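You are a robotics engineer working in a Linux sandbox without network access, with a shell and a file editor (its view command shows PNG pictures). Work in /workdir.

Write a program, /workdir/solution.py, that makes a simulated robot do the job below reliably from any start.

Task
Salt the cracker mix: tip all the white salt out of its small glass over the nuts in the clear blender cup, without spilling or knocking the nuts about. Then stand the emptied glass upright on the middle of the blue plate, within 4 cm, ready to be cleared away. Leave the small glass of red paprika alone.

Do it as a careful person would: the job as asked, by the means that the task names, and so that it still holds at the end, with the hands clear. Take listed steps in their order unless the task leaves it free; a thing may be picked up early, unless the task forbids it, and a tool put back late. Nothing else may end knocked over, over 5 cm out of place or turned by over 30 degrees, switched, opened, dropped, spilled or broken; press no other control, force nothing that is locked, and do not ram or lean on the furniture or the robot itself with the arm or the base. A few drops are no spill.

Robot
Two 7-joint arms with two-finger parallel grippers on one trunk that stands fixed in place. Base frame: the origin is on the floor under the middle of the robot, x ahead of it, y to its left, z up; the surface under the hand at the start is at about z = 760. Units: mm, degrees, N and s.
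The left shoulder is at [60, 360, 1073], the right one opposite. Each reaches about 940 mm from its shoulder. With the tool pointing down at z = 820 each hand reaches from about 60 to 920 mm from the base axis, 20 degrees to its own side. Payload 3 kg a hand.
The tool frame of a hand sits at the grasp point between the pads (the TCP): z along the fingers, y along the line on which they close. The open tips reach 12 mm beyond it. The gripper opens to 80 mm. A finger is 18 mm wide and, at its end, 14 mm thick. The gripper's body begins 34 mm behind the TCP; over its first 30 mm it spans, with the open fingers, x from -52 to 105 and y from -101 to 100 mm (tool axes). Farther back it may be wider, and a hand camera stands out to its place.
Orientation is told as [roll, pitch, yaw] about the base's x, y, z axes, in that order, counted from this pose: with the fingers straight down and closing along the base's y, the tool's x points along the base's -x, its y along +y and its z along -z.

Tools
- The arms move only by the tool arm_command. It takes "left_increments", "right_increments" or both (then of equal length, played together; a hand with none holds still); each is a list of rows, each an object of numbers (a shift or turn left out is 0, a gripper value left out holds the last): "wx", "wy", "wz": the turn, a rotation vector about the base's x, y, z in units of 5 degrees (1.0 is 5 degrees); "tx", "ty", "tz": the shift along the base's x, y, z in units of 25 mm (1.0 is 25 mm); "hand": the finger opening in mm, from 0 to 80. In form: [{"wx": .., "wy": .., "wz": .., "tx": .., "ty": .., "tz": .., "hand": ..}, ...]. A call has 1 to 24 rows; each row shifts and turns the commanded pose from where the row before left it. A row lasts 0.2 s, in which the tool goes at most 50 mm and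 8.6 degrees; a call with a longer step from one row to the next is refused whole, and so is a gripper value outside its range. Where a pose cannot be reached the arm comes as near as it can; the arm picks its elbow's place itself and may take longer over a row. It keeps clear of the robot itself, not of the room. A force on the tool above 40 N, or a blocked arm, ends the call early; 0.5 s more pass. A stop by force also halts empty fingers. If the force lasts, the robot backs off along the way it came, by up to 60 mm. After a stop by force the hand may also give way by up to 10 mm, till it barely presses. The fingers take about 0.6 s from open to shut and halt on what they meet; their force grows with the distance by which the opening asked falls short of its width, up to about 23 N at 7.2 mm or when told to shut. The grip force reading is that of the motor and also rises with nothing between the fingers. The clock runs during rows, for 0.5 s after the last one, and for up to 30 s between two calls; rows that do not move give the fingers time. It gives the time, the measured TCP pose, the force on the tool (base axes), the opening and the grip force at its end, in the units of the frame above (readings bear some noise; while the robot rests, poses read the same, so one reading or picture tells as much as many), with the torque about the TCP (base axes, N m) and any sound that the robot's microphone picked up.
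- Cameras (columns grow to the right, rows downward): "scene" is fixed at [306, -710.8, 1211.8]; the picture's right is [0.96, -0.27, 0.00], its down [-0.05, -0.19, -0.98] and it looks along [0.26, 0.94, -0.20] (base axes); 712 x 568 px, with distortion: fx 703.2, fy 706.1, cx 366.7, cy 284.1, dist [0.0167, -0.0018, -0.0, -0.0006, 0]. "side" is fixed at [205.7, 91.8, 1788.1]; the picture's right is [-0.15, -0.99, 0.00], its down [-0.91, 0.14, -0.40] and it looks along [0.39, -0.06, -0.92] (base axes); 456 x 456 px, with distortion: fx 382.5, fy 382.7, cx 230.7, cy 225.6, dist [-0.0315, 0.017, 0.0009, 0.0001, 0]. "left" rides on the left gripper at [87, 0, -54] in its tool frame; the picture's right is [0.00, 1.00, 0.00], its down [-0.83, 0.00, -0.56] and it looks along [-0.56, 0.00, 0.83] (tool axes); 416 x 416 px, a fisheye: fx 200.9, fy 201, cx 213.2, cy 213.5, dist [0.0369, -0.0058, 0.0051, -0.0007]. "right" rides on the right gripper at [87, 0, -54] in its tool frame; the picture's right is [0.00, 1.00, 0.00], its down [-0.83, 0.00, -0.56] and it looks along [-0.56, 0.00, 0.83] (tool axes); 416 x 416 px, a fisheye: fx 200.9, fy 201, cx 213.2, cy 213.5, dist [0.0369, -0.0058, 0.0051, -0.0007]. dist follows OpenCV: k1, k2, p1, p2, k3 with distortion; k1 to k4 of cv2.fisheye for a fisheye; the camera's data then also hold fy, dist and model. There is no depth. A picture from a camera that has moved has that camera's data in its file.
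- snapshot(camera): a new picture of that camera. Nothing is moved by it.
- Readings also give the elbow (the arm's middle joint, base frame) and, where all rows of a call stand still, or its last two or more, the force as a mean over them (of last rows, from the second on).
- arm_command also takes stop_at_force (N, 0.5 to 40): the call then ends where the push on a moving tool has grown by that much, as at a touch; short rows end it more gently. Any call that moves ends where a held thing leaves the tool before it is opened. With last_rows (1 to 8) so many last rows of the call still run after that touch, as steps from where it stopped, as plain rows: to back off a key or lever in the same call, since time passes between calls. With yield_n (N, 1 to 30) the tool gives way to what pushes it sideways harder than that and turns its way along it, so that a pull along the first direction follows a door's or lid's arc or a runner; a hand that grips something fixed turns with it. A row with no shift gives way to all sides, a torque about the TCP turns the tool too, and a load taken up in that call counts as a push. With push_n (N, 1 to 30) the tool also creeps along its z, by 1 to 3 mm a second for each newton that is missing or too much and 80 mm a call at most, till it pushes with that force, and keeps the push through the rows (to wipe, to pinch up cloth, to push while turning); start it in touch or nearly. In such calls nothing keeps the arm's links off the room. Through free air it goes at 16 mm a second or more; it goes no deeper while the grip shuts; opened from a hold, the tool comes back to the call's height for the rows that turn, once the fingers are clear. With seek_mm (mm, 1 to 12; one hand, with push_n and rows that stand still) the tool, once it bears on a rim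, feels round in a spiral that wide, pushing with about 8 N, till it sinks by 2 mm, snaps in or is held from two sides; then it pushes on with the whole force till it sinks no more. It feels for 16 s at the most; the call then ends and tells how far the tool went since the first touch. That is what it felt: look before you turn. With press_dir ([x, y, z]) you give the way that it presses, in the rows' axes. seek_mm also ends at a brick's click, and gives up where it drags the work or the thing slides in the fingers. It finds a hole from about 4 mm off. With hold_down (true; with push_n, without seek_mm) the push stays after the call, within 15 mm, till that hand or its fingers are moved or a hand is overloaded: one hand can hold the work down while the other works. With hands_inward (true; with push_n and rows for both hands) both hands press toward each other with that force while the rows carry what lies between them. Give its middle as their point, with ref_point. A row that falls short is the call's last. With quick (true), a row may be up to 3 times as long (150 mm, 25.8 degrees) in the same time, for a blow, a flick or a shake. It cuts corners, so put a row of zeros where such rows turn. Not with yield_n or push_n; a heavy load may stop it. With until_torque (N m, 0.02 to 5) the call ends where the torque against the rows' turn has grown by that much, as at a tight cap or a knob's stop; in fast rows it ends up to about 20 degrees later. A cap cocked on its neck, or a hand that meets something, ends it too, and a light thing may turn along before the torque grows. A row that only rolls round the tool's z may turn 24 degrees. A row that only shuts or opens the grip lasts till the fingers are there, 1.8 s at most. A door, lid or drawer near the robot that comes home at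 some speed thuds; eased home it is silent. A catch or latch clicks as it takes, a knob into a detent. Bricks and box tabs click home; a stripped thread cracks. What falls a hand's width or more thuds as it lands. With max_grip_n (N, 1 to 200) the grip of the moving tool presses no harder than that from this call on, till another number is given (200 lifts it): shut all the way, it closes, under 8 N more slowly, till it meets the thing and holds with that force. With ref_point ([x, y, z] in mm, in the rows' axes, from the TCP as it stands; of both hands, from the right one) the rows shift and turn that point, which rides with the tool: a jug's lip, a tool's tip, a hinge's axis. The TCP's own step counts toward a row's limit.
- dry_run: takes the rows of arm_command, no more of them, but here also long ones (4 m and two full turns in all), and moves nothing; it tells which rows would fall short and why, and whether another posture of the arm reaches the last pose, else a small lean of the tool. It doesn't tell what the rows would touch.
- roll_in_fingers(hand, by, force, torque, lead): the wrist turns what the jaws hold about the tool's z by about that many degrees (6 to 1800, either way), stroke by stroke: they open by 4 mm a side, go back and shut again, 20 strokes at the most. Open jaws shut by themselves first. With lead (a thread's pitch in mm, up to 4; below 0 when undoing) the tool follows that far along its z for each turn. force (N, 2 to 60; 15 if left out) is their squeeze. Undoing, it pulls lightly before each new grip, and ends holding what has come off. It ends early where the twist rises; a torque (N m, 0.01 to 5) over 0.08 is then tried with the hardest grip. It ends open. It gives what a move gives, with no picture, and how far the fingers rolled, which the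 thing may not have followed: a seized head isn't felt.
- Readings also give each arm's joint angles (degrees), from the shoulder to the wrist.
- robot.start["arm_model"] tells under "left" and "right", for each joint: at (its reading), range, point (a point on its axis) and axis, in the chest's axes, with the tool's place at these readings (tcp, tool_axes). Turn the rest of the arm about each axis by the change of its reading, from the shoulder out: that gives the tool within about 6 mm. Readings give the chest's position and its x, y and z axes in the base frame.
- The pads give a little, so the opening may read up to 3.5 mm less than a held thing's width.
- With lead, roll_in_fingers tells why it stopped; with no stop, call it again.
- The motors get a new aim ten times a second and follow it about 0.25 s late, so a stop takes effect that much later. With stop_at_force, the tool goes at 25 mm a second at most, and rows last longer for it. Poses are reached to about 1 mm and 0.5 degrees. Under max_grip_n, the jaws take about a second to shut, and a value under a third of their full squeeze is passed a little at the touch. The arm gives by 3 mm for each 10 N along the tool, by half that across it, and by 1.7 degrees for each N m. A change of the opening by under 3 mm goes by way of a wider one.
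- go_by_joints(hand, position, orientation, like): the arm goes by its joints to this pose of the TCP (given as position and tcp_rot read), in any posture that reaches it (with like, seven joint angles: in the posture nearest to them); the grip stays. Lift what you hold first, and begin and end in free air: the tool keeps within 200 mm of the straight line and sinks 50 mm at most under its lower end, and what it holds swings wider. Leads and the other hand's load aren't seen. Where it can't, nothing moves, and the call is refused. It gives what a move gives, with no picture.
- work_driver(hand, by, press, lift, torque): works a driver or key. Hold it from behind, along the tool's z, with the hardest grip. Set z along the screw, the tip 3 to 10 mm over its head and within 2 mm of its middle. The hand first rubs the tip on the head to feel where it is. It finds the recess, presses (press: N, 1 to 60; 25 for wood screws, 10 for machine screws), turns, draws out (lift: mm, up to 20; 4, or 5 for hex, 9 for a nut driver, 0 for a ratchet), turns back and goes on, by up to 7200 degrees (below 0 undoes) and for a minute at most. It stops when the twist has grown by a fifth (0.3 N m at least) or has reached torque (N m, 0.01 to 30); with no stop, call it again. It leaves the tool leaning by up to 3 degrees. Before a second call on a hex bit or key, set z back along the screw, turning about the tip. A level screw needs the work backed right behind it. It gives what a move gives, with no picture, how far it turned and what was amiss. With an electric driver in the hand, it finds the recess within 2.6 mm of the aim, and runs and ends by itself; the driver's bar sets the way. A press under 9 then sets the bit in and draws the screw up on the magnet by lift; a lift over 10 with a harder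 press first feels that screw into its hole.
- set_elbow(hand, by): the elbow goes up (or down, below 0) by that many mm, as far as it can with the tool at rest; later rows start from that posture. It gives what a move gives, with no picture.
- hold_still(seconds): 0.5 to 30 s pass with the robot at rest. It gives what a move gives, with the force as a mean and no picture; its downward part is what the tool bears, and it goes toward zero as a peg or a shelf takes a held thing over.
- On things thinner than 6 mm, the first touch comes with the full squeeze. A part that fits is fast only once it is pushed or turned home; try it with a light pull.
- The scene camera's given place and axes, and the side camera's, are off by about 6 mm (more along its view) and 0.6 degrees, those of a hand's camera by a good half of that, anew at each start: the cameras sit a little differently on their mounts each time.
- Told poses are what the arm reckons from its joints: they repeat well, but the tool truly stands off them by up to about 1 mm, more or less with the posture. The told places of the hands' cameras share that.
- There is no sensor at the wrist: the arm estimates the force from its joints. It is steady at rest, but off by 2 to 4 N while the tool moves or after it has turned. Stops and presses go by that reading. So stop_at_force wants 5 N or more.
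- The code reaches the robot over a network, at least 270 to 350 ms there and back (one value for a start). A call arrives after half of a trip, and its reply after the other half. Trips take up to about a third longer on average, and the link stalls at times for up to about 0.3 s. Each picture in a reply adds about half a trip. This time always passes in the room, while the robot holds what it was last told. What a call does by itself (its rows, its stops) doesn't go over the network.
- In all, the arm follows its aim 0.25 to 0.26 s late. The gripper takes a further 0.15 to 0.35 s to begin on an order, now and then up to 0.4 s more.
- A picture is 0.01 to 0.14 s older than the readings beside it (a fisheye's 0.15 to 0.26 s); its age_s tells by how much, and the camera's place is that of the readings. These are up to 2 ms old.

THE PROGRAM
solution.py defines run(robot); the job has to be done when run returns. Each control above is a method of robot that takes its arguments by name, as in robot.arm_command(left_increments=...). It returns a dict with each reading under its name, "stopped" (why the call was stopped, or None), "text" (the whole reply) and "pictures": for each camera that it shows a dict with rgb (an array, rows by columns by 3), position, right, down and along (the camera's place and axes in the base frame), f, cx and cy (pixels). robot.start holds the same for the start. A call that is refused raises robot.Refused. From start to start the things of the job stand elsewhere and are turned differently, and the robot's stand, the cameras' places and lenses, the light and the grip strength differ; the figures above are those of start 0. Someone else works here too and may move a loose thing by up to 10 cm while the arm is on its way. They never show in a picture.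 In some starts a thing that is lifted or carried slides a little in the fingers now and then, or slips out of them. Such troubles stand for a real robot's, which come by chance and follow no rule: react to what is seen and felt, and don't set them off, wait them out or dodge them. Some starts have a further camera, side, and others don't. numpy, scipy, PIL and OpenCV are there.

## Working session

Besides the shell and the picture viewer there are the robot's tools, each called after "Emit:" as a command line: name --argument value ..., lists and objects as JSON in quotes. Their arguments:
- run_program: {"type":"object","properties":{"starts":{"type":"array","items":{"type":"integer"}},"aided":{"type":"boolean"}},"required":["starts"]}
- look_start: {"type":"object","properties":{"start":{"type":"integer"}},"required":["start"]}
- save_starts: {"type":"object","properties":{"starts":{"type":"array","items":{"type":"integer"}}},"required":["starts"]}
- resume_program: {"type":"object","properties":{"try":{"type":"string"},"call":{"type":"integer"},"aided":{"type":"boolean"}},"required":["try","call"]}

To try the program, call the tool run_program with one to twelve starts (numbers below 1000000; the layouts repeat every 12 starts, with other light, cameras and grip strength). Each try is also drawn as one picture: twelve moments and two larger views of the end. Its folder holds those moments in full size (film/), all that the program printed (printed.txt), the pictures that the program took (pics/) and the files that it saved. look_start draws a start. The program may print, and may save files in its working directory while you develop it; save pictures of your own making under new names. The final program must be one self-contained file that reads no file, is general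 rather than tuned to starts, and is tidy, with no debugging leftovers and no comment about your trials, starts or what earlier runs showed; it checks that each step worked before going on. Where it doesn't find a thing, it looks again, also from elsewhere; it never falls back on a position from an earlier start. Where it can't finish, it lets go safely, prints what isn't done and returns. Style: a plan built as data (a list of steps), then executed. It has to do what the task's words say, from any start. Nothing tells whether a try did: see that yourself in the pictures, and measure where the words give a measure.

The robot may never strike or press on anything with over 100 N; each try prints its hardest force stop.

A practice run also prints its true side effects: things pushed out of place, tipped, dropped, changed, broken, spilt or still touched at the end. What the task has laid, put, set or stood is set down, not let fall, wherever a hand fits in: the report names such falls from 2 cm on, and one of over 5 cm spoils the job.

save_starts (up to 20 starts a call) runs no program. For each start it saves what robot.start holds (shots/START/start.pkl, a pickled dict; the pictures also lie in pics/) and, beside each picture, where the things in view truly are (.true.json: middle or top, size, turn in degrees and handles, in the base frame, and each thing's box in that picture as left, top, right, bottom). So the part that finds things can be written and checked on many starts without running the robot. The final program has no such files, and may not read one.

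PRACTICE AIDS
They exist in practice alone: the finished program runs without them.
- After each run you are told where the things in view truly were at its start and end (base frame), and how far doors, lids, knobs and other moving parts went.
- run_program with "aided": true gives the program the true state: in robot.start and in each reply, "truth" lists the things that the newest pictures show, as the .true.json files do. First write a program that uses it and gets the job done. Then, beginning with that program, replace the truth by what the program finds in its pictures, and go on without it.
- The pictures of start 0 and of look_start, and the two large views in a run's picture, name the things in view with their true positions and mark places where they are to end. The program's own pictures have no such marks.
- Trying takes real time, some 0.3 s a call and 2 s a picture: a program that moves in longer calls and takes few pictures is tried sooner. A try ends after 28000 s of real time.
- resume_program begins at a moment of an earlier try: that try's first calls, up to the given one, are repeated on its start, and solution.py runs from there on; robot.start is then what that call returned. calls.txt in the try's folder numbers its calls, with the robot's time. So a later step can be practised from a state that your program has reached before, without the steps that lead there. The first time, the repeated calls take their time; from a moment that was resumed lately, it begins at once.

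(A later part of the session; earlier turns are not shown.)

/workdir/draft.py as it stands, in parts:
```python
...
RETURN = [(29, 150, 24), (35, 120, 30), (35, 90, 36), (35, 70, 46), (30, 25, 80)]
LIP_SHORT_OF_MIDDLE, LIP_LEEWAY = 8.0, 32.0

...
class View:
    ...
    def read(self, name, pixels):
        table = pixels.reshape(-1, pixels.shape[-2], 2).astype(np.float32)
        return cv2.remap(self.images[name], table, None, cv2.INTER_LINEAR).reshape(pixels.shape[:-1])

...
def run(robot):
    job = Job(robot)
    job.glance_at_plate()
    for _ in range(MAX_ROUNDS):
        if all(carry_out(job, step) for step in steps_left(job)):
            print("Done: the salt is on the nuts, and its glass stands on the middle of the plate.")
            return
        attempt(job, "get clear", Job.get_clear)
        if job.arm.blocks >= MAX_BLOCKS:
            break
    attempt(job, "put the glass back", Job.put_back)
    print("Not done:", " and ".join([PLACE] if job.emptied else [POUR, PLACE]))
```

View /workdir/v/z.png

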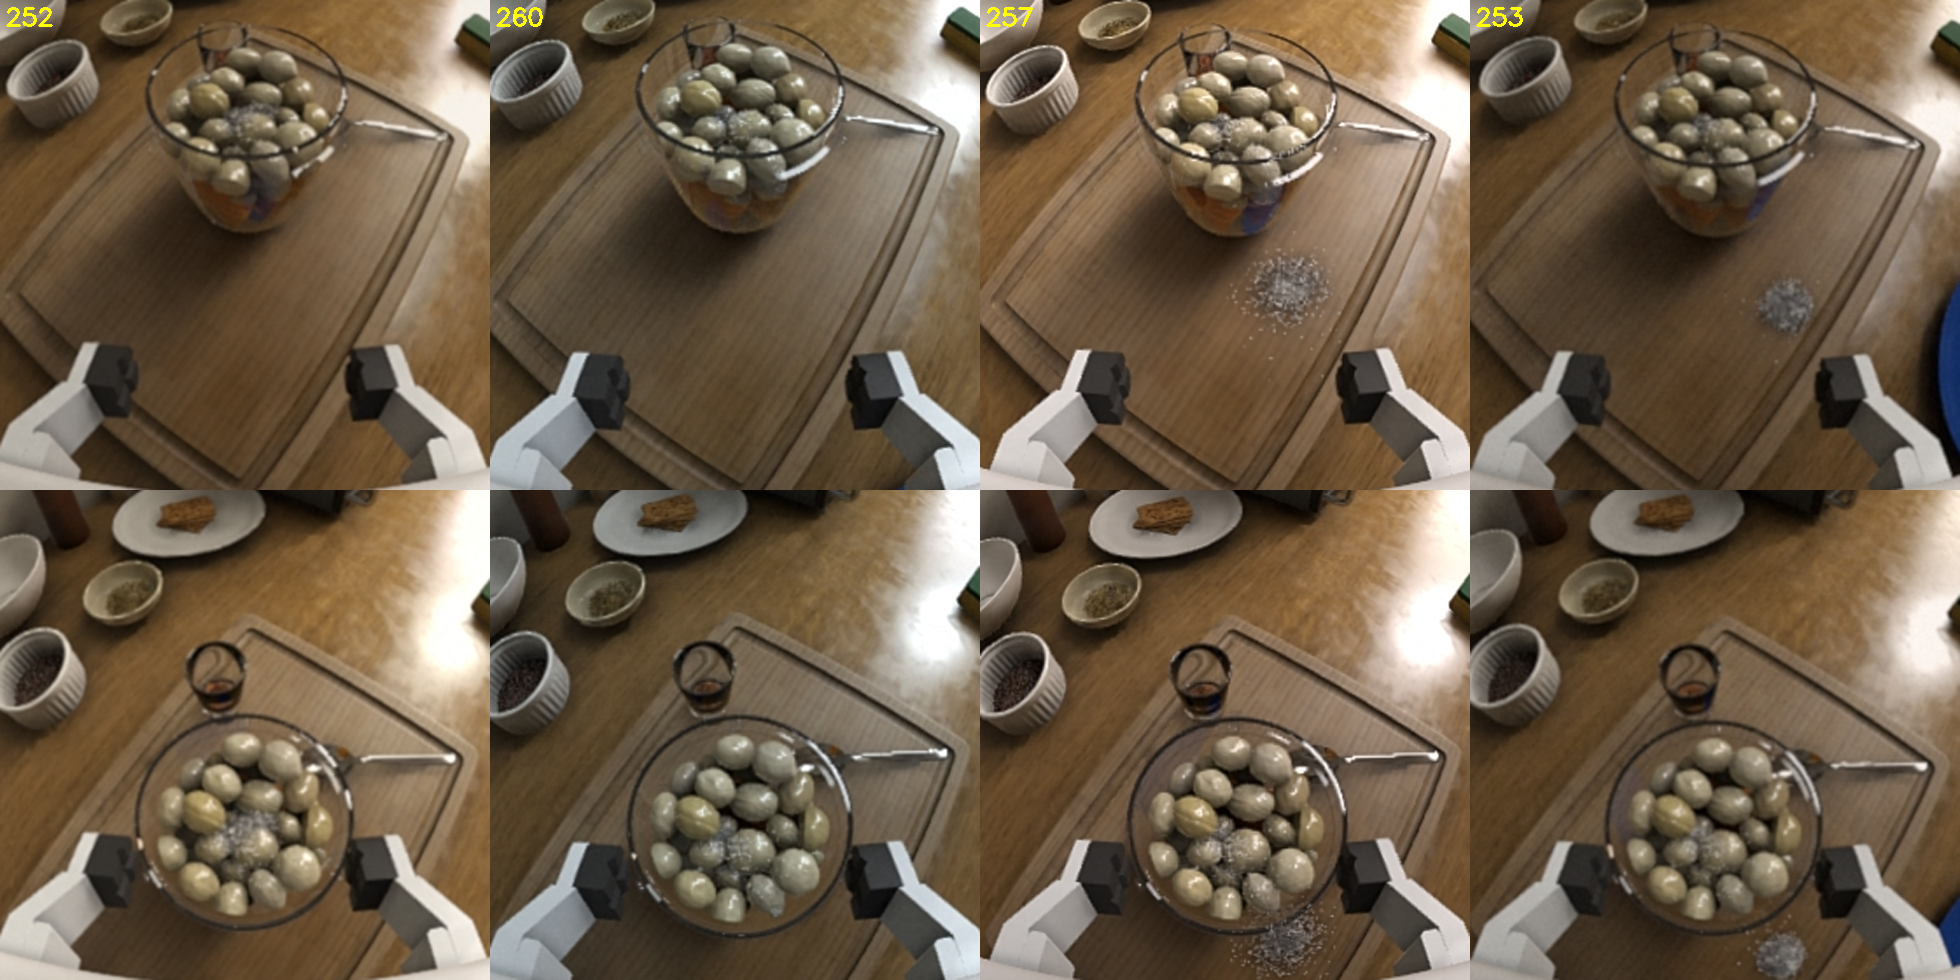

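```bash
cd /workdir; python3 - <<'E'
s=open('draft.py').read()
def rep(a,b):
    global s
    assert s.count(a)==1,a
    s=s.replace(a,b)
rep('LIP_SHORT_OF_MIDDLE, LIP_LEEWAY = 8.0, 32.0','LIP_SHORT_OF_MIDDLE, LIP_LEEWAY = 8.0, 42.0')
rep('"Done: the salt is on the nuts, and its glass stands on the middle of the plate."','"Done: the salt glass was emptied over the nuts and stands on the middle of the plate."')
open('draft.py','w').write(s)
E
cp draft.py solution.py; python3 -m pyflakes solution.py 2>&1 | head; python3 -c "import solution"; md5sum solution.py; grep -n "open(\|pickle\|temporary" solution.py
```

```text
python3.13: No module named pyflakes
0d40f250226babbb1a2ca6ddf760ed32  solution.py
```

Emit:
run_program --starts '[84,85,86,87,88,89,90,91,92,93,94,95]'

```text
start 84: the program ran to its end; ended at 62 s after 29 calls; force stops 0; side effects: none; picture: runs/014_start84/film.png
truly, at the start (base frame, mm): salt glass middle [731.0, 79.0, 816.0], turned -10.0 degrees; blender cup middle [748.0, -49.0, 838.0], turned -90.0 degrees; side plate top [448.0, 185.0, 766.0], turned 20.0 degrees; macadamia nut middle [754.0, -86.0, 871.0], turned 177.0 degrees; macadamia nut middle [738.0, -82.0, 862.0], turned 95.0 degrees; macadamia nut middle [720.0, -71.0, 861.0], turned 117.0 degrees; macadamia nut middle [774.0, -81.0, 870.0], turned 39.0 degrees; macadamia nut middle [718.0, -47.0, 867.0], turned 6.0 degrees; dehydrator heat dial middle [879.0, -492.0, 975.0], turned to 0.0 degrees (shut 0.0, open 300.0); macadamia nut middle [752.0, -66.0, 862.0], turned 25.0 degrees; macadamia nut middle [732.0, -61.0, 859.0], turned 166.0 degrees; macadamia nut middle [763.0, -83.0, 855.0], turned 1.0 degrees; macadamia nut middle [772.0, -60.0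, 868.0], turned -2.0 degrees; macadamia nut middle [731.0, -76.0, 846.0], turned -126.0 degrees; macadamia nut middle [724.0, -31.0, 865.0], turned 160.0 degrees; macadamia nut middle [741.0, -44.0, 860.0], turned 30.0 degrees
truly, at the end (base frame, mm): salt glass middle [451.0, 185.0, 794.0], turned -16.0 degrees; blender cup middle [748.0, -49.0, 838.0], turned -90.0 degrees; side plate top [448.0, 185.0, 766.0], turned 20.0 degrees; side plate middle [448.0, 185.0, 770.0], turned 20.0 degrees; blender beater middle [660.0, 370.0, 788.0], turned to -0.0 degrees (shut 0.0, open 360.0); black blender lid middle [660.0, 370.0, 783.0], turned -70.0 degrees; macadamia nut middle [724.0, -30.0, 865.0], turned 161.0 degrees; macadamia nut middle [736.0, -18.0, 860.0], turned 24.0 degrees; macadamia nut middle [718.0, -47.0, 866.0], turned 6.0 degrees; macadamia nut middle [742.0, -27.0, 853.0], turned 10.0 degrees; macadamia nut middle [753.0, -14.0, 864.0], turned 174.0 degrees; macadamia nut middle [741.0, -44.0, 860.0], turned 30.0 degrees; macadamia nut middle [760.0, -19.0, 850.0], turned -136.0 degrees; macadamia nut middle [720.0, -71.0, 860.0], turned 117.0 degrees; macadamia nut middle [732.0, -62.0, 859.0], turned 165.0 degrees; macadamia nut middle [758.0, -33.0, 860.0], turned 38.0 degrees
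truly, parts that move: dehydrator heat dial turns from 0 (shut) to 300 (open) degrees: 0 at the start, 0 to 0 on the way, 0 at the end; blender beater turns from 0 (shut) to 360 (open) degrees: -0 at the start, -0 to -0 on the way, -0 at the end
Done: the salt glass was emptied over the nuts and stands on the middle of the plate.

start 85: the program ran to its end; ended at 62 s after 29 calls; force stops 0; side effects: none; picture: runs/014_start85/film.png
truly, at the start (base frame, mm): salt glass middle [746.0, 39.0, 816.0], turned 167.0 degrees; blender cup middle [798.0, -49.0, 838.0], turned -90.0 degrees; side plate top [511.0, -88.0, 766.0], turned 6.0 degrees; macadamia nut middle [804.0, -86.0, 871.0], turned 177.0 degrees; macadamia nut middle [770.0, -71.0, 861.0], turned 117.0 degrees; macadamia nut middle [788.0, -81.0, 862.0], turned 95.0 degrees; macadamia nut middle [768.0, -47.0, 867.0], turned 6.0 degrees; macadamia nut middle [782.0, -61.0, 859.0], turned 166.0 degrees; macadamia nut middle [824.0, -80.0, 870.0], turned 39.0 degrees; macadamia nut middle [802.0, -66.0, 862.0], turned 25.0 degrees; macadamia nut middle [774.0, -31.0, 865.0], turned 160.0 degrees; macadamia nut middle [786.0, -17.0, 861.0], turned 24.0 degrees; macadamia nut middle [822.0, -60.0, 868.0], turned -2.0 degrees; macadamia nut middle [791.0, -44.0, 860.0], turned 30.0 degrees; macadamia nut middle [821.0, -43.0, 868.0], turned -2.0 degrees; macadamia nut middle [803.0, -14.0, 864.0], turned 174.0 degrees
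truly, at the end (base frame, mm): salt glass middle [514.0, -88.0, 794.0], turned 144.0 degrees; blender cup middle [798.0, -49.0, 838.0], turned -90.0 degrees; side plate top [511.0, -88.0, 766.0], turned 6.0 degrees; side plate middle [511.0, -88.0, 770.0], turned 6.0 degrees; macadamia nut middle [768.0, -47.0, 866.0], turned 6.0 degrees; macadamia nut middle [770.0, -71.0, 860.0], turned 117.0 degrees; macadamia nut middle [774.0, -30.0, 865.0], turned 161.0 degrees; macadamia nut middle [782.0, -62.0, 859.0], turned 165.0 degrees; macadamia nut middle [788.0, -82.0, 862.0], turned 100.0 degrees; macadamia nut middle [786.0, -17.0, 861.0], turned 24.0 degrees; macadamia nut middle [791.0, -44.0, 860.0], turned 30.0 degrees; teaspoon middle [747.0, -153.0, 795.0], turned 36.0 degrees; macadamia nut middle [804.0, -86.0, 871.0], turned 179.0 degrees; macadamia nut middle [803.0, -66.0, 862.0], turned 30.0 degrees; macadamia nut middle [803.0, -14.0, 864.0], turned 174.0 degrees; pepper piece middle [807.0, -59.0, 846.0], turned 20.0 degrees
Done: the salt glass was emptied over the nuts and stands on the middle of the plate.

start 86: the program ran to its end; ended at 68 s after 29 calls; force stops 0; side effects: none; picture: runs/014_start86/film.png
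truly, at the start (base frame, mm): salt glass middle [881.0, 53.0, 816.0], turned 34.0 degrees; blender cup middle [798.0, -49.0, 838.0], turned -90.0 degrees; side plate top [477.0, 379.0, 766.0], turned 82.0 degrees; side plate middle [477.0, 379.0, 770.0], turned 82.0 degrees; blender beater middle [710.0, 370.0, 788.0], turned to -0.0 degrees (shut 0.0, open 360.0); black blender lid middle [710.0, 370.0, 783.0], turned -70.0 degrees; macadamia nut middle [768.0, -47.0, 867.0], turned 6.0 degrees; macadamia nut middle [770.0, -71.0, 861.0], turned 117.0 degrees
truly, at the end (base frame, mm): salt glass middle [480.0, 379.0, 794.0], turned 59.0 degrees; blender cup middle [798.0, -49.0, 838.0], turned -90.0 degrees; side plate top [477.0, 379.0, 766.0], turned 82.0 degrees; side plate middle [477.0, 379.0, 770.0], turned 82.0 degrees; blender beater middle [710.0, 370.0, 788.0], turned to -0.0 degrees (shut 0.0, open 360.0); black blender lid middle [710.0, 370.0, 783.0], turned -70.0 degrees; wooden spatula middle [670.0, 640.0, 766.0], turned -82.0 degrees; pulse button middle [817.0, 483.0, 804.0], slid to -0.0 (shut 0.0, open 3.0); blender switch middle [809.0, 527.0, 804.0], turned to 0.0 degrees (shut 0.0, open 60.0); macadamia nut middle [768.0, -47.0, 866.0], turned 6.0 degrees; macadamia nut middle [770.0, -71.0, 860.0], turned 117.0 degrees; blender drive middle [900.0, 510.0, 867.0], turned to 0.0 degrees (shut 0.0, open 360.0)
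truly, parts that move: blender beater turns from 0 (shut) to 360 (open) degrees: -0 at the start, -0 to -0 on the way, -0 at the end; pulse button slides from 0 (shut) to 3 (open) mm: -0 at the start, -0 to -0 on the way, -0 at the end; blender switch turns from 0 (shut) to 60 (open) degrees: 0 at the start, 0 to 0 on the way, 0 at the end; blender drive turns from 0 (shut) to 360 (open) degrees: 0 at the start, 0 to 0 on the way, 0 at the end
Done: the salt glass was emptied over the nuts and stands on the middle of the plate.

start 87: the program ran to its end; ended at 68 s after 31 calls; force stops 0; side effects: none; picture: runs/014_start87/film.png
truly, at the start (base frame, mm): salt glass middle [823.0, -56.0, 816.0], turned -26.0 degrees; blender cup middle [798.0, -149.0, 838.0], turned -90.0 degrees; side plate top [443.0, 107.0, 766.0], turned -157.0 degrees; blender beater middle [710.0, 270.0, 788.0], turned to -0.0 degrees (shut 0.0, open 360.0); black blender lid middle [710.0, 270.0, 783.0], turned -70.0 degrees; pulse button middle [817.0, 384.0, 804.0], slid to -0.0 (shut 0.0, open 3.0); blender drive middle [900.0, 410.0, 867.0], turned to 0.0 degrees (shut 0.0, open 360.0)
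truly, at the end (base frame, mm): salt glass middle [443.0, 109.0, 794.0], turned -23.0 degrees; blender cup middle [798.0, -149.0, 838.0], turned -90.0 degrees; side plate top [443.0, 107.0, 766.0], turned -157.0 degrees; side plate middle [443.0, 107.0, 770.0], turned -157.0 degrees; blender beater middle [710.0, 270.0, 788.0], turned to -0.0 degrees (shut 0.0, open 360.0); black blender lid middle [710.0, 270.0, 783.0], turned -70.0 degrees; macadamia nut middle [786.0, -117.0, 861.0], turned 24.0 degrees; macadamia nut middle [774.0, -130.0, 865.0], turned 161.0 degrees; macadamia nut middle [803.0, -114.0, 864.0], turned 174.0 degrees; macadamia nut middle [768.0, -147.0, 866.0], turned 6.0 degrees; macadamia nut middle [791.0, -144.0, 860.0], turned 29.0 degrees; macadamia nut middle [822.0, -119.0, 861.0], turned -33.0 degrees; macadamia nut middle [808.0, -132.0, 860.0], turned 38.0 degrees; macadamia nut middle [770.0, -171.0, 860.0], turned 117.0 degrees; macadamia nut middle [782.0, -162.0, 859.0], turned 166.0 degrees; macadamia nut middle [821.0, -143.0, 868.0], turned -2.0 degrees
truly, parts that move: blender beater turns from 0 (shut) to 360 (open) degrees: -0 at the start, -0 to -0 on the way, -0 at the end; pulse button slides from 0 (shut) to 3 (open) mm: -0 at the start, -0 to -0 on the way, -0 at the end; blender drive turns from 0 (shut) to 360 (open) degrees: 0 at the start, 0 to 0 on the way, 0 at the end
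Done: the salt glass was emptied over the nuts and stands on the middle of the plate.

start 88: the program ran to its end; ended at 63 s after 29 calls; force stops 0; side effects: none; picture: runs/014_start88/film.png
truly, at the start (base frame, mm): salt glass middle [878.0, -9.0, 816.0], turned -146.0 degrees; blender cup middle [848.0, -99.0, 838.0], turned -90.0 degrees; side plate top [502.0, -38.0, 766.0], turned 175.0 degrees
truly, at the end (base frame, mm): salt glass middle [503.0, -39.0, 794.0], turned -164.0 degrees; blender cup middle [848.0, -99.0, 838.0], turned -90.0 degrees; side plate top [502.0, -38.0, 766.0], turned 175.0 degrees; side plate middle [502.0, -38.0, 770.0], turned 175.0 degrees; macadamia nut middle [818.0, -96.0, 866.0], turned 7.0 degrees; macadamia nut middle [824.0, -80.0, 865.0], turned 162.0 degrees; macadamia nut middle [820.0, -121.0, 860.0], turned 117.0 degrees; macadamia nut middle [836.0, -67.0, 860.0], turned 24.0 degrees; macadamia nut middle [832.0, -112.0, 859.0], turned 165.0 degrees; macadamia nut middle [842.0, -77.0, 853.0], turned 10.0 degrees; macadamia nut middle [841.0, -94.0, 860.0], turned 30.0 degrees; macadamia nut middle [838.0, -132.0, 862.0], turned 100.0 degrees; macadamia nut middle [853.0, -64.0, 864.0], turned 174.0 degrees; macadamia nut middle [858.0, -82.0, 860.0], turned 38.0 degrees; macadamia nut middle [853.0, -117.0, 862.0], turned 31.0 degrees; macadamia nut middle [859.0, -97.0, 857.0], turned 50.0 degrees
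Done: the salt glass was emptied over the nuts and stands on the middle of the plate.

start 89: the program ran to its end; ended at 64 s after 29 calls; force stops 0; side effects: none; picture: runs/014_start89/film.png
truly, at the start (base frame, mm): salt glass middle [734.0, 40.0, 816.0], turned 102.0 degrees; blender cup middle [798.0, -99.0, 838.0], turned -90.0 degrees; side plate top [454.0, 132.0, 766.0], turned -21.0 degrees
truly, at the end (base frame, mm): salt glass middle [457.0, 130.0, 794.0], turned 92.0 degrees; blender cup middle [798.0, -99.0, 838.0], turned -90.0 degrees; side plate top [454.0, 132.0, 766.0], turned -21.0 degrees; side plate middle [454.0, 132.0, 770.0], turned -21.0 degrees; blender beater middle [710.0, 320.0, 788.0], turned to -0.0 degrees (shut 0.0, open 360.0); black blender lid middle [710.0, 320.0, 783.0], turned -70.0 degrees; macadamia nut middle [774.0, -80.0, 865.0], turned 161.0 degrees; macadamia nut middle [786.0, -68.0, 860.0], turned 24.0 degrees; macadamia nut middle [768.0, -97.0, 866.0], turned 6.0 degrees; macadamia nut middle [792.0, -78.0, 853.0], turned 10.0 degrees; macadamia nut middle [803.0, -64.0, 864.0], turned 174.0 degrees; macadamia nut middle [770.0, -121.0, 860.0], turned 117.0 degrees; macadamia nut middle [791.0, -94.0, 860.0], turned 30.0 degrees; macadamia nut middle [782.0, -112.0, 859.0], turned 165.0 degrees; macadamia nut middle [808.0, -83.0, 860.0], turned 39.0 degrees; macadamia nut middle [822.0, -69.0, 861.0], turned -33.0 degrees
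truly, parts that move: blender beater turns from 0 (shut) to 360 (open) degrees: -0 at the start, -0 to -0 on the way, -0 at the end
Done: the salt glass was emptied over the nuts and stands on the middle of the plate.

start 90: the program ran to its end; ended at 70 s after 31 calls; force stops 0; side effects: none; picture: runs/014_start90/film.png
truly, at the start (base frame, mm): salt glass middle [891.0, 40.0, 816.0], turned 109.0 degrees; blender cup middle [848.0, -99.0, 838.0], turned -90.0 degrees; side plate top [545.0, -51.0, 766.0], turned 111.0 degrees; macadamia nut middle [820.0, -121.0, 861.0], turned 117.0 degrees; macadamia nut middle [818.0, -97.0, 867.0], turned 6.0 degrees; macadamia nut middle [838.0, -132.0, 862.0], turned 95.0 degrees; macadamia nut middle [824.0, -81.0, 865.0], turned 160.0 degrees; macadamia nut middle [832.0, -111.0, 859.0], turned 166.0 degrees; macadamia nut middle [854.0, -136.0, 871.0], turned 177.0 degrees; side plate middle [545.0, -51.0, 770.0], turned 111.0 degrees; macadamia nut middle [852.0, -116.0, 862.0], turned 25.0 degrees; macadamia nut middle [841.0, -94.0, 860.0], turned 30.0 degrees
truly, at the end (base frame, mm): salt glass middle [543.0, -53.0, 794.0], turned 86.0 degrees; blender cup middle [848.0, -99.0, 838.0], turned -90.0 degrees; side plate top [545.0, -51.0, 766.0], turned 111.0 degrees; macadamia nut middle [818.0, -97.0, 866.0], turned 7.0 degrees; macadamia nut middle [824.0, -80.0, 865.0], turned 161.0 degrees; macadamia nut middle [820.0, -121.0, 860.0], turned 117.0 degrees; macadamia nut middle [836.0, -68.0, 860.0], turned 24.0 degrees; macadamia nut middle [832.0, -112.0, 859.0], turned 165.0 degrees; macadamia nut middle [841.0, -94.0, 860.0], turned 30.0 degrees; macadamia nut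 middle [853.0, -64.0, 864.0], turned 174.0 degrees; macadamia nut middle [842.0, -78.0, 853.0], turned 10.0 degrees; macadamia nut middle [838.0, -132.0, 862.0], turned 100.0 degrees; macadamia nut middle [854.0, -136.0, 871.0], turned 179.0 degrees; macadamia nut middle [858.0, -83.0, 860.0], turned 38.0 degrees; macadamia nut middle [853.0, -117.0, 862.0], turned 31.0 degrees; macadamia nut middle [859.0, -97.0, 857.0], turned 50.0 degrees
Done: the salt glass was emptied over the nuts and stands on the middle of the plate.

start 91: the program ran to its end; ended at 65 s after 29 calls; force stops 0; side effects: none; picture: runs/014_start91/film.png
truly, at the start (base frame, mm): salt glass middle [723.0, -22.0, 816.0], turned -51.0 degrees; blender cup middle [798.0, -149.0, 838.0], turned -90.0 degrees; side plate top [520.0, -109.0, 766.0], turned 91.0 degrees; blender beater middle [710.0, 270.0, 788.0], turned to -0.0 degrees (shut 0.0, open 360.0); black blender lid middle [710.0, 270.0, 783.0], turned -70.0 degrees
truly, at the end (base frame, mm): salt glass middle [521.0, -106.0, 794.0], turned -70.0 degrees; blender cup middle [798.0, -149.0, 838.0], turned -90.0 degrees; side plate top [520.0, -109.0, 766.0], turned 91.0 degrees; side plate middle [520.0, -109.0, 770.0], turned 91.0 degrees; macadamia nut middle [768.0, -146.0, 866.0], turned 6.0 degrees; macadamia nut middle [774.0, -130.0, 865.0], turned 161.0 degrees; macadamia nut middle [770.0, -171.0, 860.0], turned 117.0 degrees; macadamia nut middle [786.0, -117.0, 860.0], turned 24.0 degrees; macadamia nut middle [782.0, -162.0, 859.0], turned 165.0 degrees; macadamia nut middle [792.0, -127.0, 853.0], turned 10.0 degrees; macadamia nut middle [791.0, -144.0, 860.0], turned 30.0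 degrees; macadamia nut middle [788.0, -182.0, 862.0], turned 100.0 degrees; macadamia nut middle [803.0, -114.0, 864.0], turned 174.0 degrees; macadamia nut middle [808.0, -132.0, 860.0], turned 38.0 degrees; macadamia nut middle [803.0, -167.0, 862.0], turned 31.0 degrees; macadamia nut middle [809.0, -147.0, 857.0], turned 50.0 degrees
truly, parts that move: blender beater turns from 0 (shut) to 360 (open) degrees: -0 at the start, -0 to -0 on the way, -0 at the end
Done: the salt glass was emptied over the nuts and stands on the middle of the plate.

start 92: the program ran to its end; ended at 62 s after 29 calls; force stops 0; side effects: none; picture: runs/014_start92/film.png
truly, at the start (base frame, mm): salt glass middle [796.0, -5.0, 816.0], turned 54.0 degrees; blender cup middle [798.0, -99.0, 838.0], turned -90.0 degrees; side plate top [512.0, 59.0, 766.0], turned -23.0 degrees; blender beater middle [710.0, 320.0, 788.0], turned to -0.0 degrees (shut 0.0, open 360.0); black blender lid middle [710.0, 320.0, 783.0], turned -70.0 degrees
truly, at the end (base frame, mm): salt glass middle [515.0, 57.0, 794.0], turned 43.0 degrees; blender cup middle [798.0, -99.0, 838.0], turned -90.0 degrees; side plate top [512.0, 59.0, 766.0], turned -23.0 degrees; side plate middle [512.0, 59.0, 770.0], turned -23.0 degrees; macadamia nut middle [774.0, -80.0, 865.0], turned 160.0 degrees; macadamia nut middle [768.0, -97.0, 866.0], turned 6.0 degrees; macadamia nut middle [786.0, -68.0, 861.0], turned 24.0 degrees; macadamia nut middle [792.0, -77.0, 853.0], turned 9.0 degrees; macadamia nut middle [803.0, -64.0, 864.0], turned 174.0 degrees; macadamia nut middle [770.0, -121.0, 860.0], turned 117.0 degrees; macadamia nut middle [791.0, -94.0, 860.0],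 turned 30.0 degrees; macadamia nut middle [782.0, -112.0, 859.0], turned 166.0 degrees; macadamia nut middle [810.0, -69.0, 850.0], turned -136.0 degrees; macadamia nut middle [808.0, -83.0, 860.0], turned 38.0 degrees; macadamia nut middle [781.0, -126.0, 846.0], turned -126.0 degrees; blender beater middle [710.0, 320.0, 788.0], turned to -0.0 degrees (shut 0.0, open 360.0)
truly, parts that move: blender beater turns from 0 (shut) to 360 (open) degrees: -0 at the start, -0 to -0 on the way, -0 at the end
Done: the salt glass was emptied over the nuts and stands on the middle of the plate.

start 93: the program ran to its end; ended at 68 s after 31 calls; force stops 0; side effects: none; picture: runs/014_start93/film.png
truly, at the start (base frame, mm): salt glass middle [851.0, 32.0, 816.0], turned 52.0 degrees; blender cup middle [798.0, -99.0, 838.0], turned -90.0 degrees; side plate top [452.0, 58.0, 766.0], turned -107.0 degrees; macadamia nut middle [770.0, -121.0, 861.0], turned 117.0 degrees; macadamia nut middle [768.0, -97.0, 867.0], turned 6.0 degrees; macadamia nut middle [804.0, -136.0, 871.0], turned 177.0 degrees; macadamia nut middle [788.0, -132.0, 862.0], turned 95.0 degrees; macadamia nut middle [782.0, -111.0, 859.0], turned 166.0 degrees; macadamia nut middle [774.0, -81.0, 865.0], turned 160.0 degrees; macadamia nut middle [802.0, -116.0, 862.0], turned 25.0 degrees; macadamia nut middle [824.0, -131.0, 870.0], turned 39.0 degrees; macadamia nut middle [781.0, -126.0, 846.0], turned -126.0 degrees; macadamia nut middle [791.0, -94.0, 860.0], turned 30.0 degrees; macadamia nut middle [822.0, -110.0, 868.0], turned -2.0 degrees; macadamia nut middle [813.0, -133.0, 855.0], turned 1.0 degrees; macadamia nut middle [786.0, -68.0, 861.0], turned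 24.0 degrees
truly, at the end (base frame, mm): salt glass middle [454.0, 59.0, 794.0], turned 32.0 degrees; blender cup middle [798.0, -99.0, 838.0], turned -90.0 degrees; side plate top [452.0, 58.0, 766.0], turned -107.0 degrees; macadamia nut middle [774.0, -80.0, 865.0], turned 161.0 degrees; macadamia nut middle [768.0, -97.0, 866.0], turned 6.0 degrees; macadamia nut middle [786.0, -68.0, 860.0], turned 24.0 degrees; macadamia nut middle [803.0, -64.0, 864.0], turned 174.0 degrees; side plate middle [452.0, 58.0, 770.0], turned -107.0 degrees; macadamia nut middle [792.0, -78.0, 853.0], turned 10.0 degrees; macadamia nut middle [791.0, -94.0, 860.0], turned 29.0 degrees; macadamia nut middle [770.0, -121.0, 860.0], turned 117.0 degrees; macadamia nut middle [782.0, -112.0, 859.0], turned 165.0 degrees; macadamia nut middle [808.0, -83.0, 860.0], turned 39.0 degrees; macadamia nut middle [810.0, -69.0, 850.0], turned -136.0 degrees; macadamia nut middle [822.0, -69.0, 861.0], turned -33.0 degrees; macadamia nut middle [809.0, -97.0, 857.0], turned 50.0 degrees
truly, parts that move: blender beater turns from 0 (shut) to 360 (open) degrees: -0 at the start, -0 to -0 on the way, -0 at the end
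Done: the salt glass was emptied over the nuts and stands on the middle of the plate.

start 94: the program ran to its end; ended at 62 s after 29 calls; force stops 0; side effects: none; picture: runs/014_start94/film.png
truly, at the start (base frame, mm): salt glass middle [730.0, -2.0, 816.0], turned 128.0 degrees; blender cup middle [798.0, -149.0, 838.0], turned -90.0 degrees; side plate top [480.0, 180.0, 766.0], turned -95.0 degrees; macadamia nut middle [768.0, -147.0, 867.0], turned 6.0 degrees; macadamia nut middle [770.0, -171.0, 861.0], turned 117.0 degrees; macadamia nut middle [804.0, -186.0, 871.0], turned 177.0 degrees; macadamia nut middle [788.0, -182.0, 862.0], turned 95.0 degrees; macadamia nut middle [774.0, -131.0, 865.0], turned 160.0 degrees; macadamia nut middle [782.0, -161.0, 859.0], turned 166.0 degrees; macadamia nut middle [802.0, -166.0, 862.0], turned 25.0 degrees; macadamia nut middle [769.0, -152.0, 848.0], turned 174.0 degrees; macadamia nut middle [791.0, -144.0, 860.0], turned 30.0 degrees; macadamia nut middle [824.0, -181.0, 870.0], turned 39.0 degrees; macadamia nut middle [822.0, -160.0, 868.0], turned -2.0 degrees; macadamia nut middle [786.0, -118.0, 861.0], turned 24.0 degrees; macadamia nut middle [821.0, -143.0, 868.0], turned -2.0 degrees
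truly, at the end (base frame, mm): salt glass middle [479.0, 180.0, 794.0], turned 129.0 degrees; blender cup middle [798.0, -149.0, 838.0], turned -90.0 degrees; side plate top [480.0, 180.0, 766.0], turned -95.0 degrees; side plate middle [480.0, 180.0, 770.0], turned -95.0 degrees; blender beater middle [710.0, 270.0, 788.0], turned to -0.0 degrees (shut 0.0, open 360.0); black blender lid middle [710.0, 270.0, 783.0], turned -70.0 degrees; macadamia nut middle [768.0, -147.0, 866.0], turned 6.0 degrees; macadamia nut middle [770.0, -171.0, 860.0], turned 117.0 degrees; macadamia nut middle [804.0, -186.0, 871.0], turned 177.0 degrees; macadamia nut middle [788.0, -182.0, 862.0], turned 95.0 degrees; macadamia nut middle [774.0, -131.0, 865.0], turned 160.0 degrees; macadamia nut middle [782.0, -162.0, 859.0], turned 166.0 degrees; macadamia nut middle [803.0, -166.0, 862.0], turned 26.0 degrees; macadamia nut middle [791.0, -144.0, 860.0], turned 30.0 degrees; macadamia nut middle [769.0, -152.0, 848.0], turned 174.0 degrees; macadamia nut middle [823.0, -181.0, 870.0], turned 40.0 degrees
truly, parts that move: blender beater turns from 0 (shut) to 360 (open) degrees: -0 at the start, -0 to -0 on the way, -0 at the end
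Done: the salt glass was emptied over the nuts and stands on the middle of the plate.

start 95: the program ran to its end; ended at 62 s after 29 calls; force stops 0; side effects: none; picture: runs/014_start95/film.png
truly, at the start (base frame, mm): salt glass middle [792.0, -58.0, 816.0], turned 155.0 degrees; blender cup middle [798.0, -149.0, 838.0], turned -90.0 degrees; side plate top [525.0, -162.0, 766.0], turned -3.0 degrees; macadamia nut middle [768.0, -147.0, 867.0], turned 6.0 degrees; macadamia nut middle [770.0, -171.0, 861.0], turned 117.0 degrees
truly, at the end (base frame, mm): salt glass middle [527.0, -163.0, 794.0], turned 130.0 degrees; blender cup middle [798.0, -149.0, 838.0], turned -90.0 degrees; side plate top [525.0, -162.0, 766.0], turned -4.0 degrees; side plate middle [525.0, -162.0, 770.0], turned -4.0 degrees; macadamia nut middle [768.0, -147.0, 866.0], turned 6.0 degrees; macadamia nut middle [770.0, -171.0, 860.0], turned 117.0 degrees; macadamia nut middle [774.0, -130.0, 865.0], turned 161.0 degrees; macadamia nut middle [782.0, -162.0, 859.0], turned 165.0 degrees; macadamia nut middle [781.0, -176.0, 846.0], turned -126.0 degrees; macadamia nut middle [786.0, -117.0, 861.0], turned 24.0 degrees; macadamia nut middle [788.0, -182.0, 862.0], turned 100.0 degrees; macadamia nut middle [791.0, -144.0, 860.0], turned 30.0 degrees; macadamia nut middle [792.0, -127.0, 853.0], turned 10.0 degrees; teaspoon middle [747.0, -253.0, 795.0], turned 36.0 degrees; macadamia nut middle [803.0, -166.0, 862.0], turned 30.0 degrees; macadamia nut middle [804.0, -186.0, 871.0], turned 179.0 degrees
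Done: the salt glass was emptied over the nuts and stands on the middle of the plate.
```

```bash
cd /workdir; ls runs/014_start84/pics; cat runs/014_start84/calls.txt | tr '\n' ';'; cat > t28.py <<'E'
import glob,cv2,numpy as np,sys
tiles=[]
for d in sorted(glob.glob(sys.argv[1]),key=lambda d:int(d.split('start')[1])):
    f=sorted(glob.glob(d+'/pics/*left*.png'));f=[x for x in f if not x.split('/')[-1].startswith('000')]
    n=len(f);k=[6,-1]
    a=cv2.imread(f[4])[110:350,90:330];b=cv2.imread(f[6])[110:350,90:330]
    e=cv2.imread(sorted(glob.glob(d+'/film/*.png'))[-1])
    c=cv2.resize(cv2.imread(f[-1])[50:370,50:370],(240,240),interpolation=cv2.INTER_AREA)
    t=np.hstack([a,b,c]).copy();cv2.putText(t,d.split('start')[1],(5,22),0,0.7,(0,255,255),2);tiles.append(t)
while len(tiles)%3: tiles.append(np.zeros_like(tiles[0]))
cv2.imwrite('v/z.png',np.vstack([np.hstack(tiles[i:i+3]) for i in range(0,len(tiles),3)]))
E
python3 t28.py 'runs/014*'
```

```text
000_left.json
000_left.png
000_right.json
000_right.png
000_scene.json
000_scene.png
000_side.json
000_side.png
002_left.json
002_left.png
006_left.json
006_left.png
009_left.json
009_left.png
011_left.json
011_left.png
016_left.json
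016_left.png
019_left.json
019_left.png
027_left.json
027_left.png
031_left.json
031_left.png
037_left.json
037_left.png
1 3.5 s go_by_joints;2 3.8 s snapshot;3 8.1 s arm_command;4 9.9 s arm_command;5 10.2 s snapshot;6 15.9 s arm_command;7 16.2 s snapshot;8 18.9 s arm_command;9 19.2 s snapshot;10 21.6 s arm_command;11 24.4 s arm_command;12 26.0 s arm_command;13 26.3 s snapshot;14 30.0 s arm_command;15 30.2 s snapshot;16 32.8 s arm_command;17 38.0 s arm_command;18 39.8 s hold_still;19 45.5 s arm_command;20 46.6 s arm_command;21 46.9 s snapshot;22 47.4 s dry_run;23 51.0 s arm_command;24 51.3 s snapshot;25 53.4 s arm_command;26 57.9 s arm_command;27 59.2 s arm_command;28 61.2 s arm_command;29 61.5 s snapshot;
```

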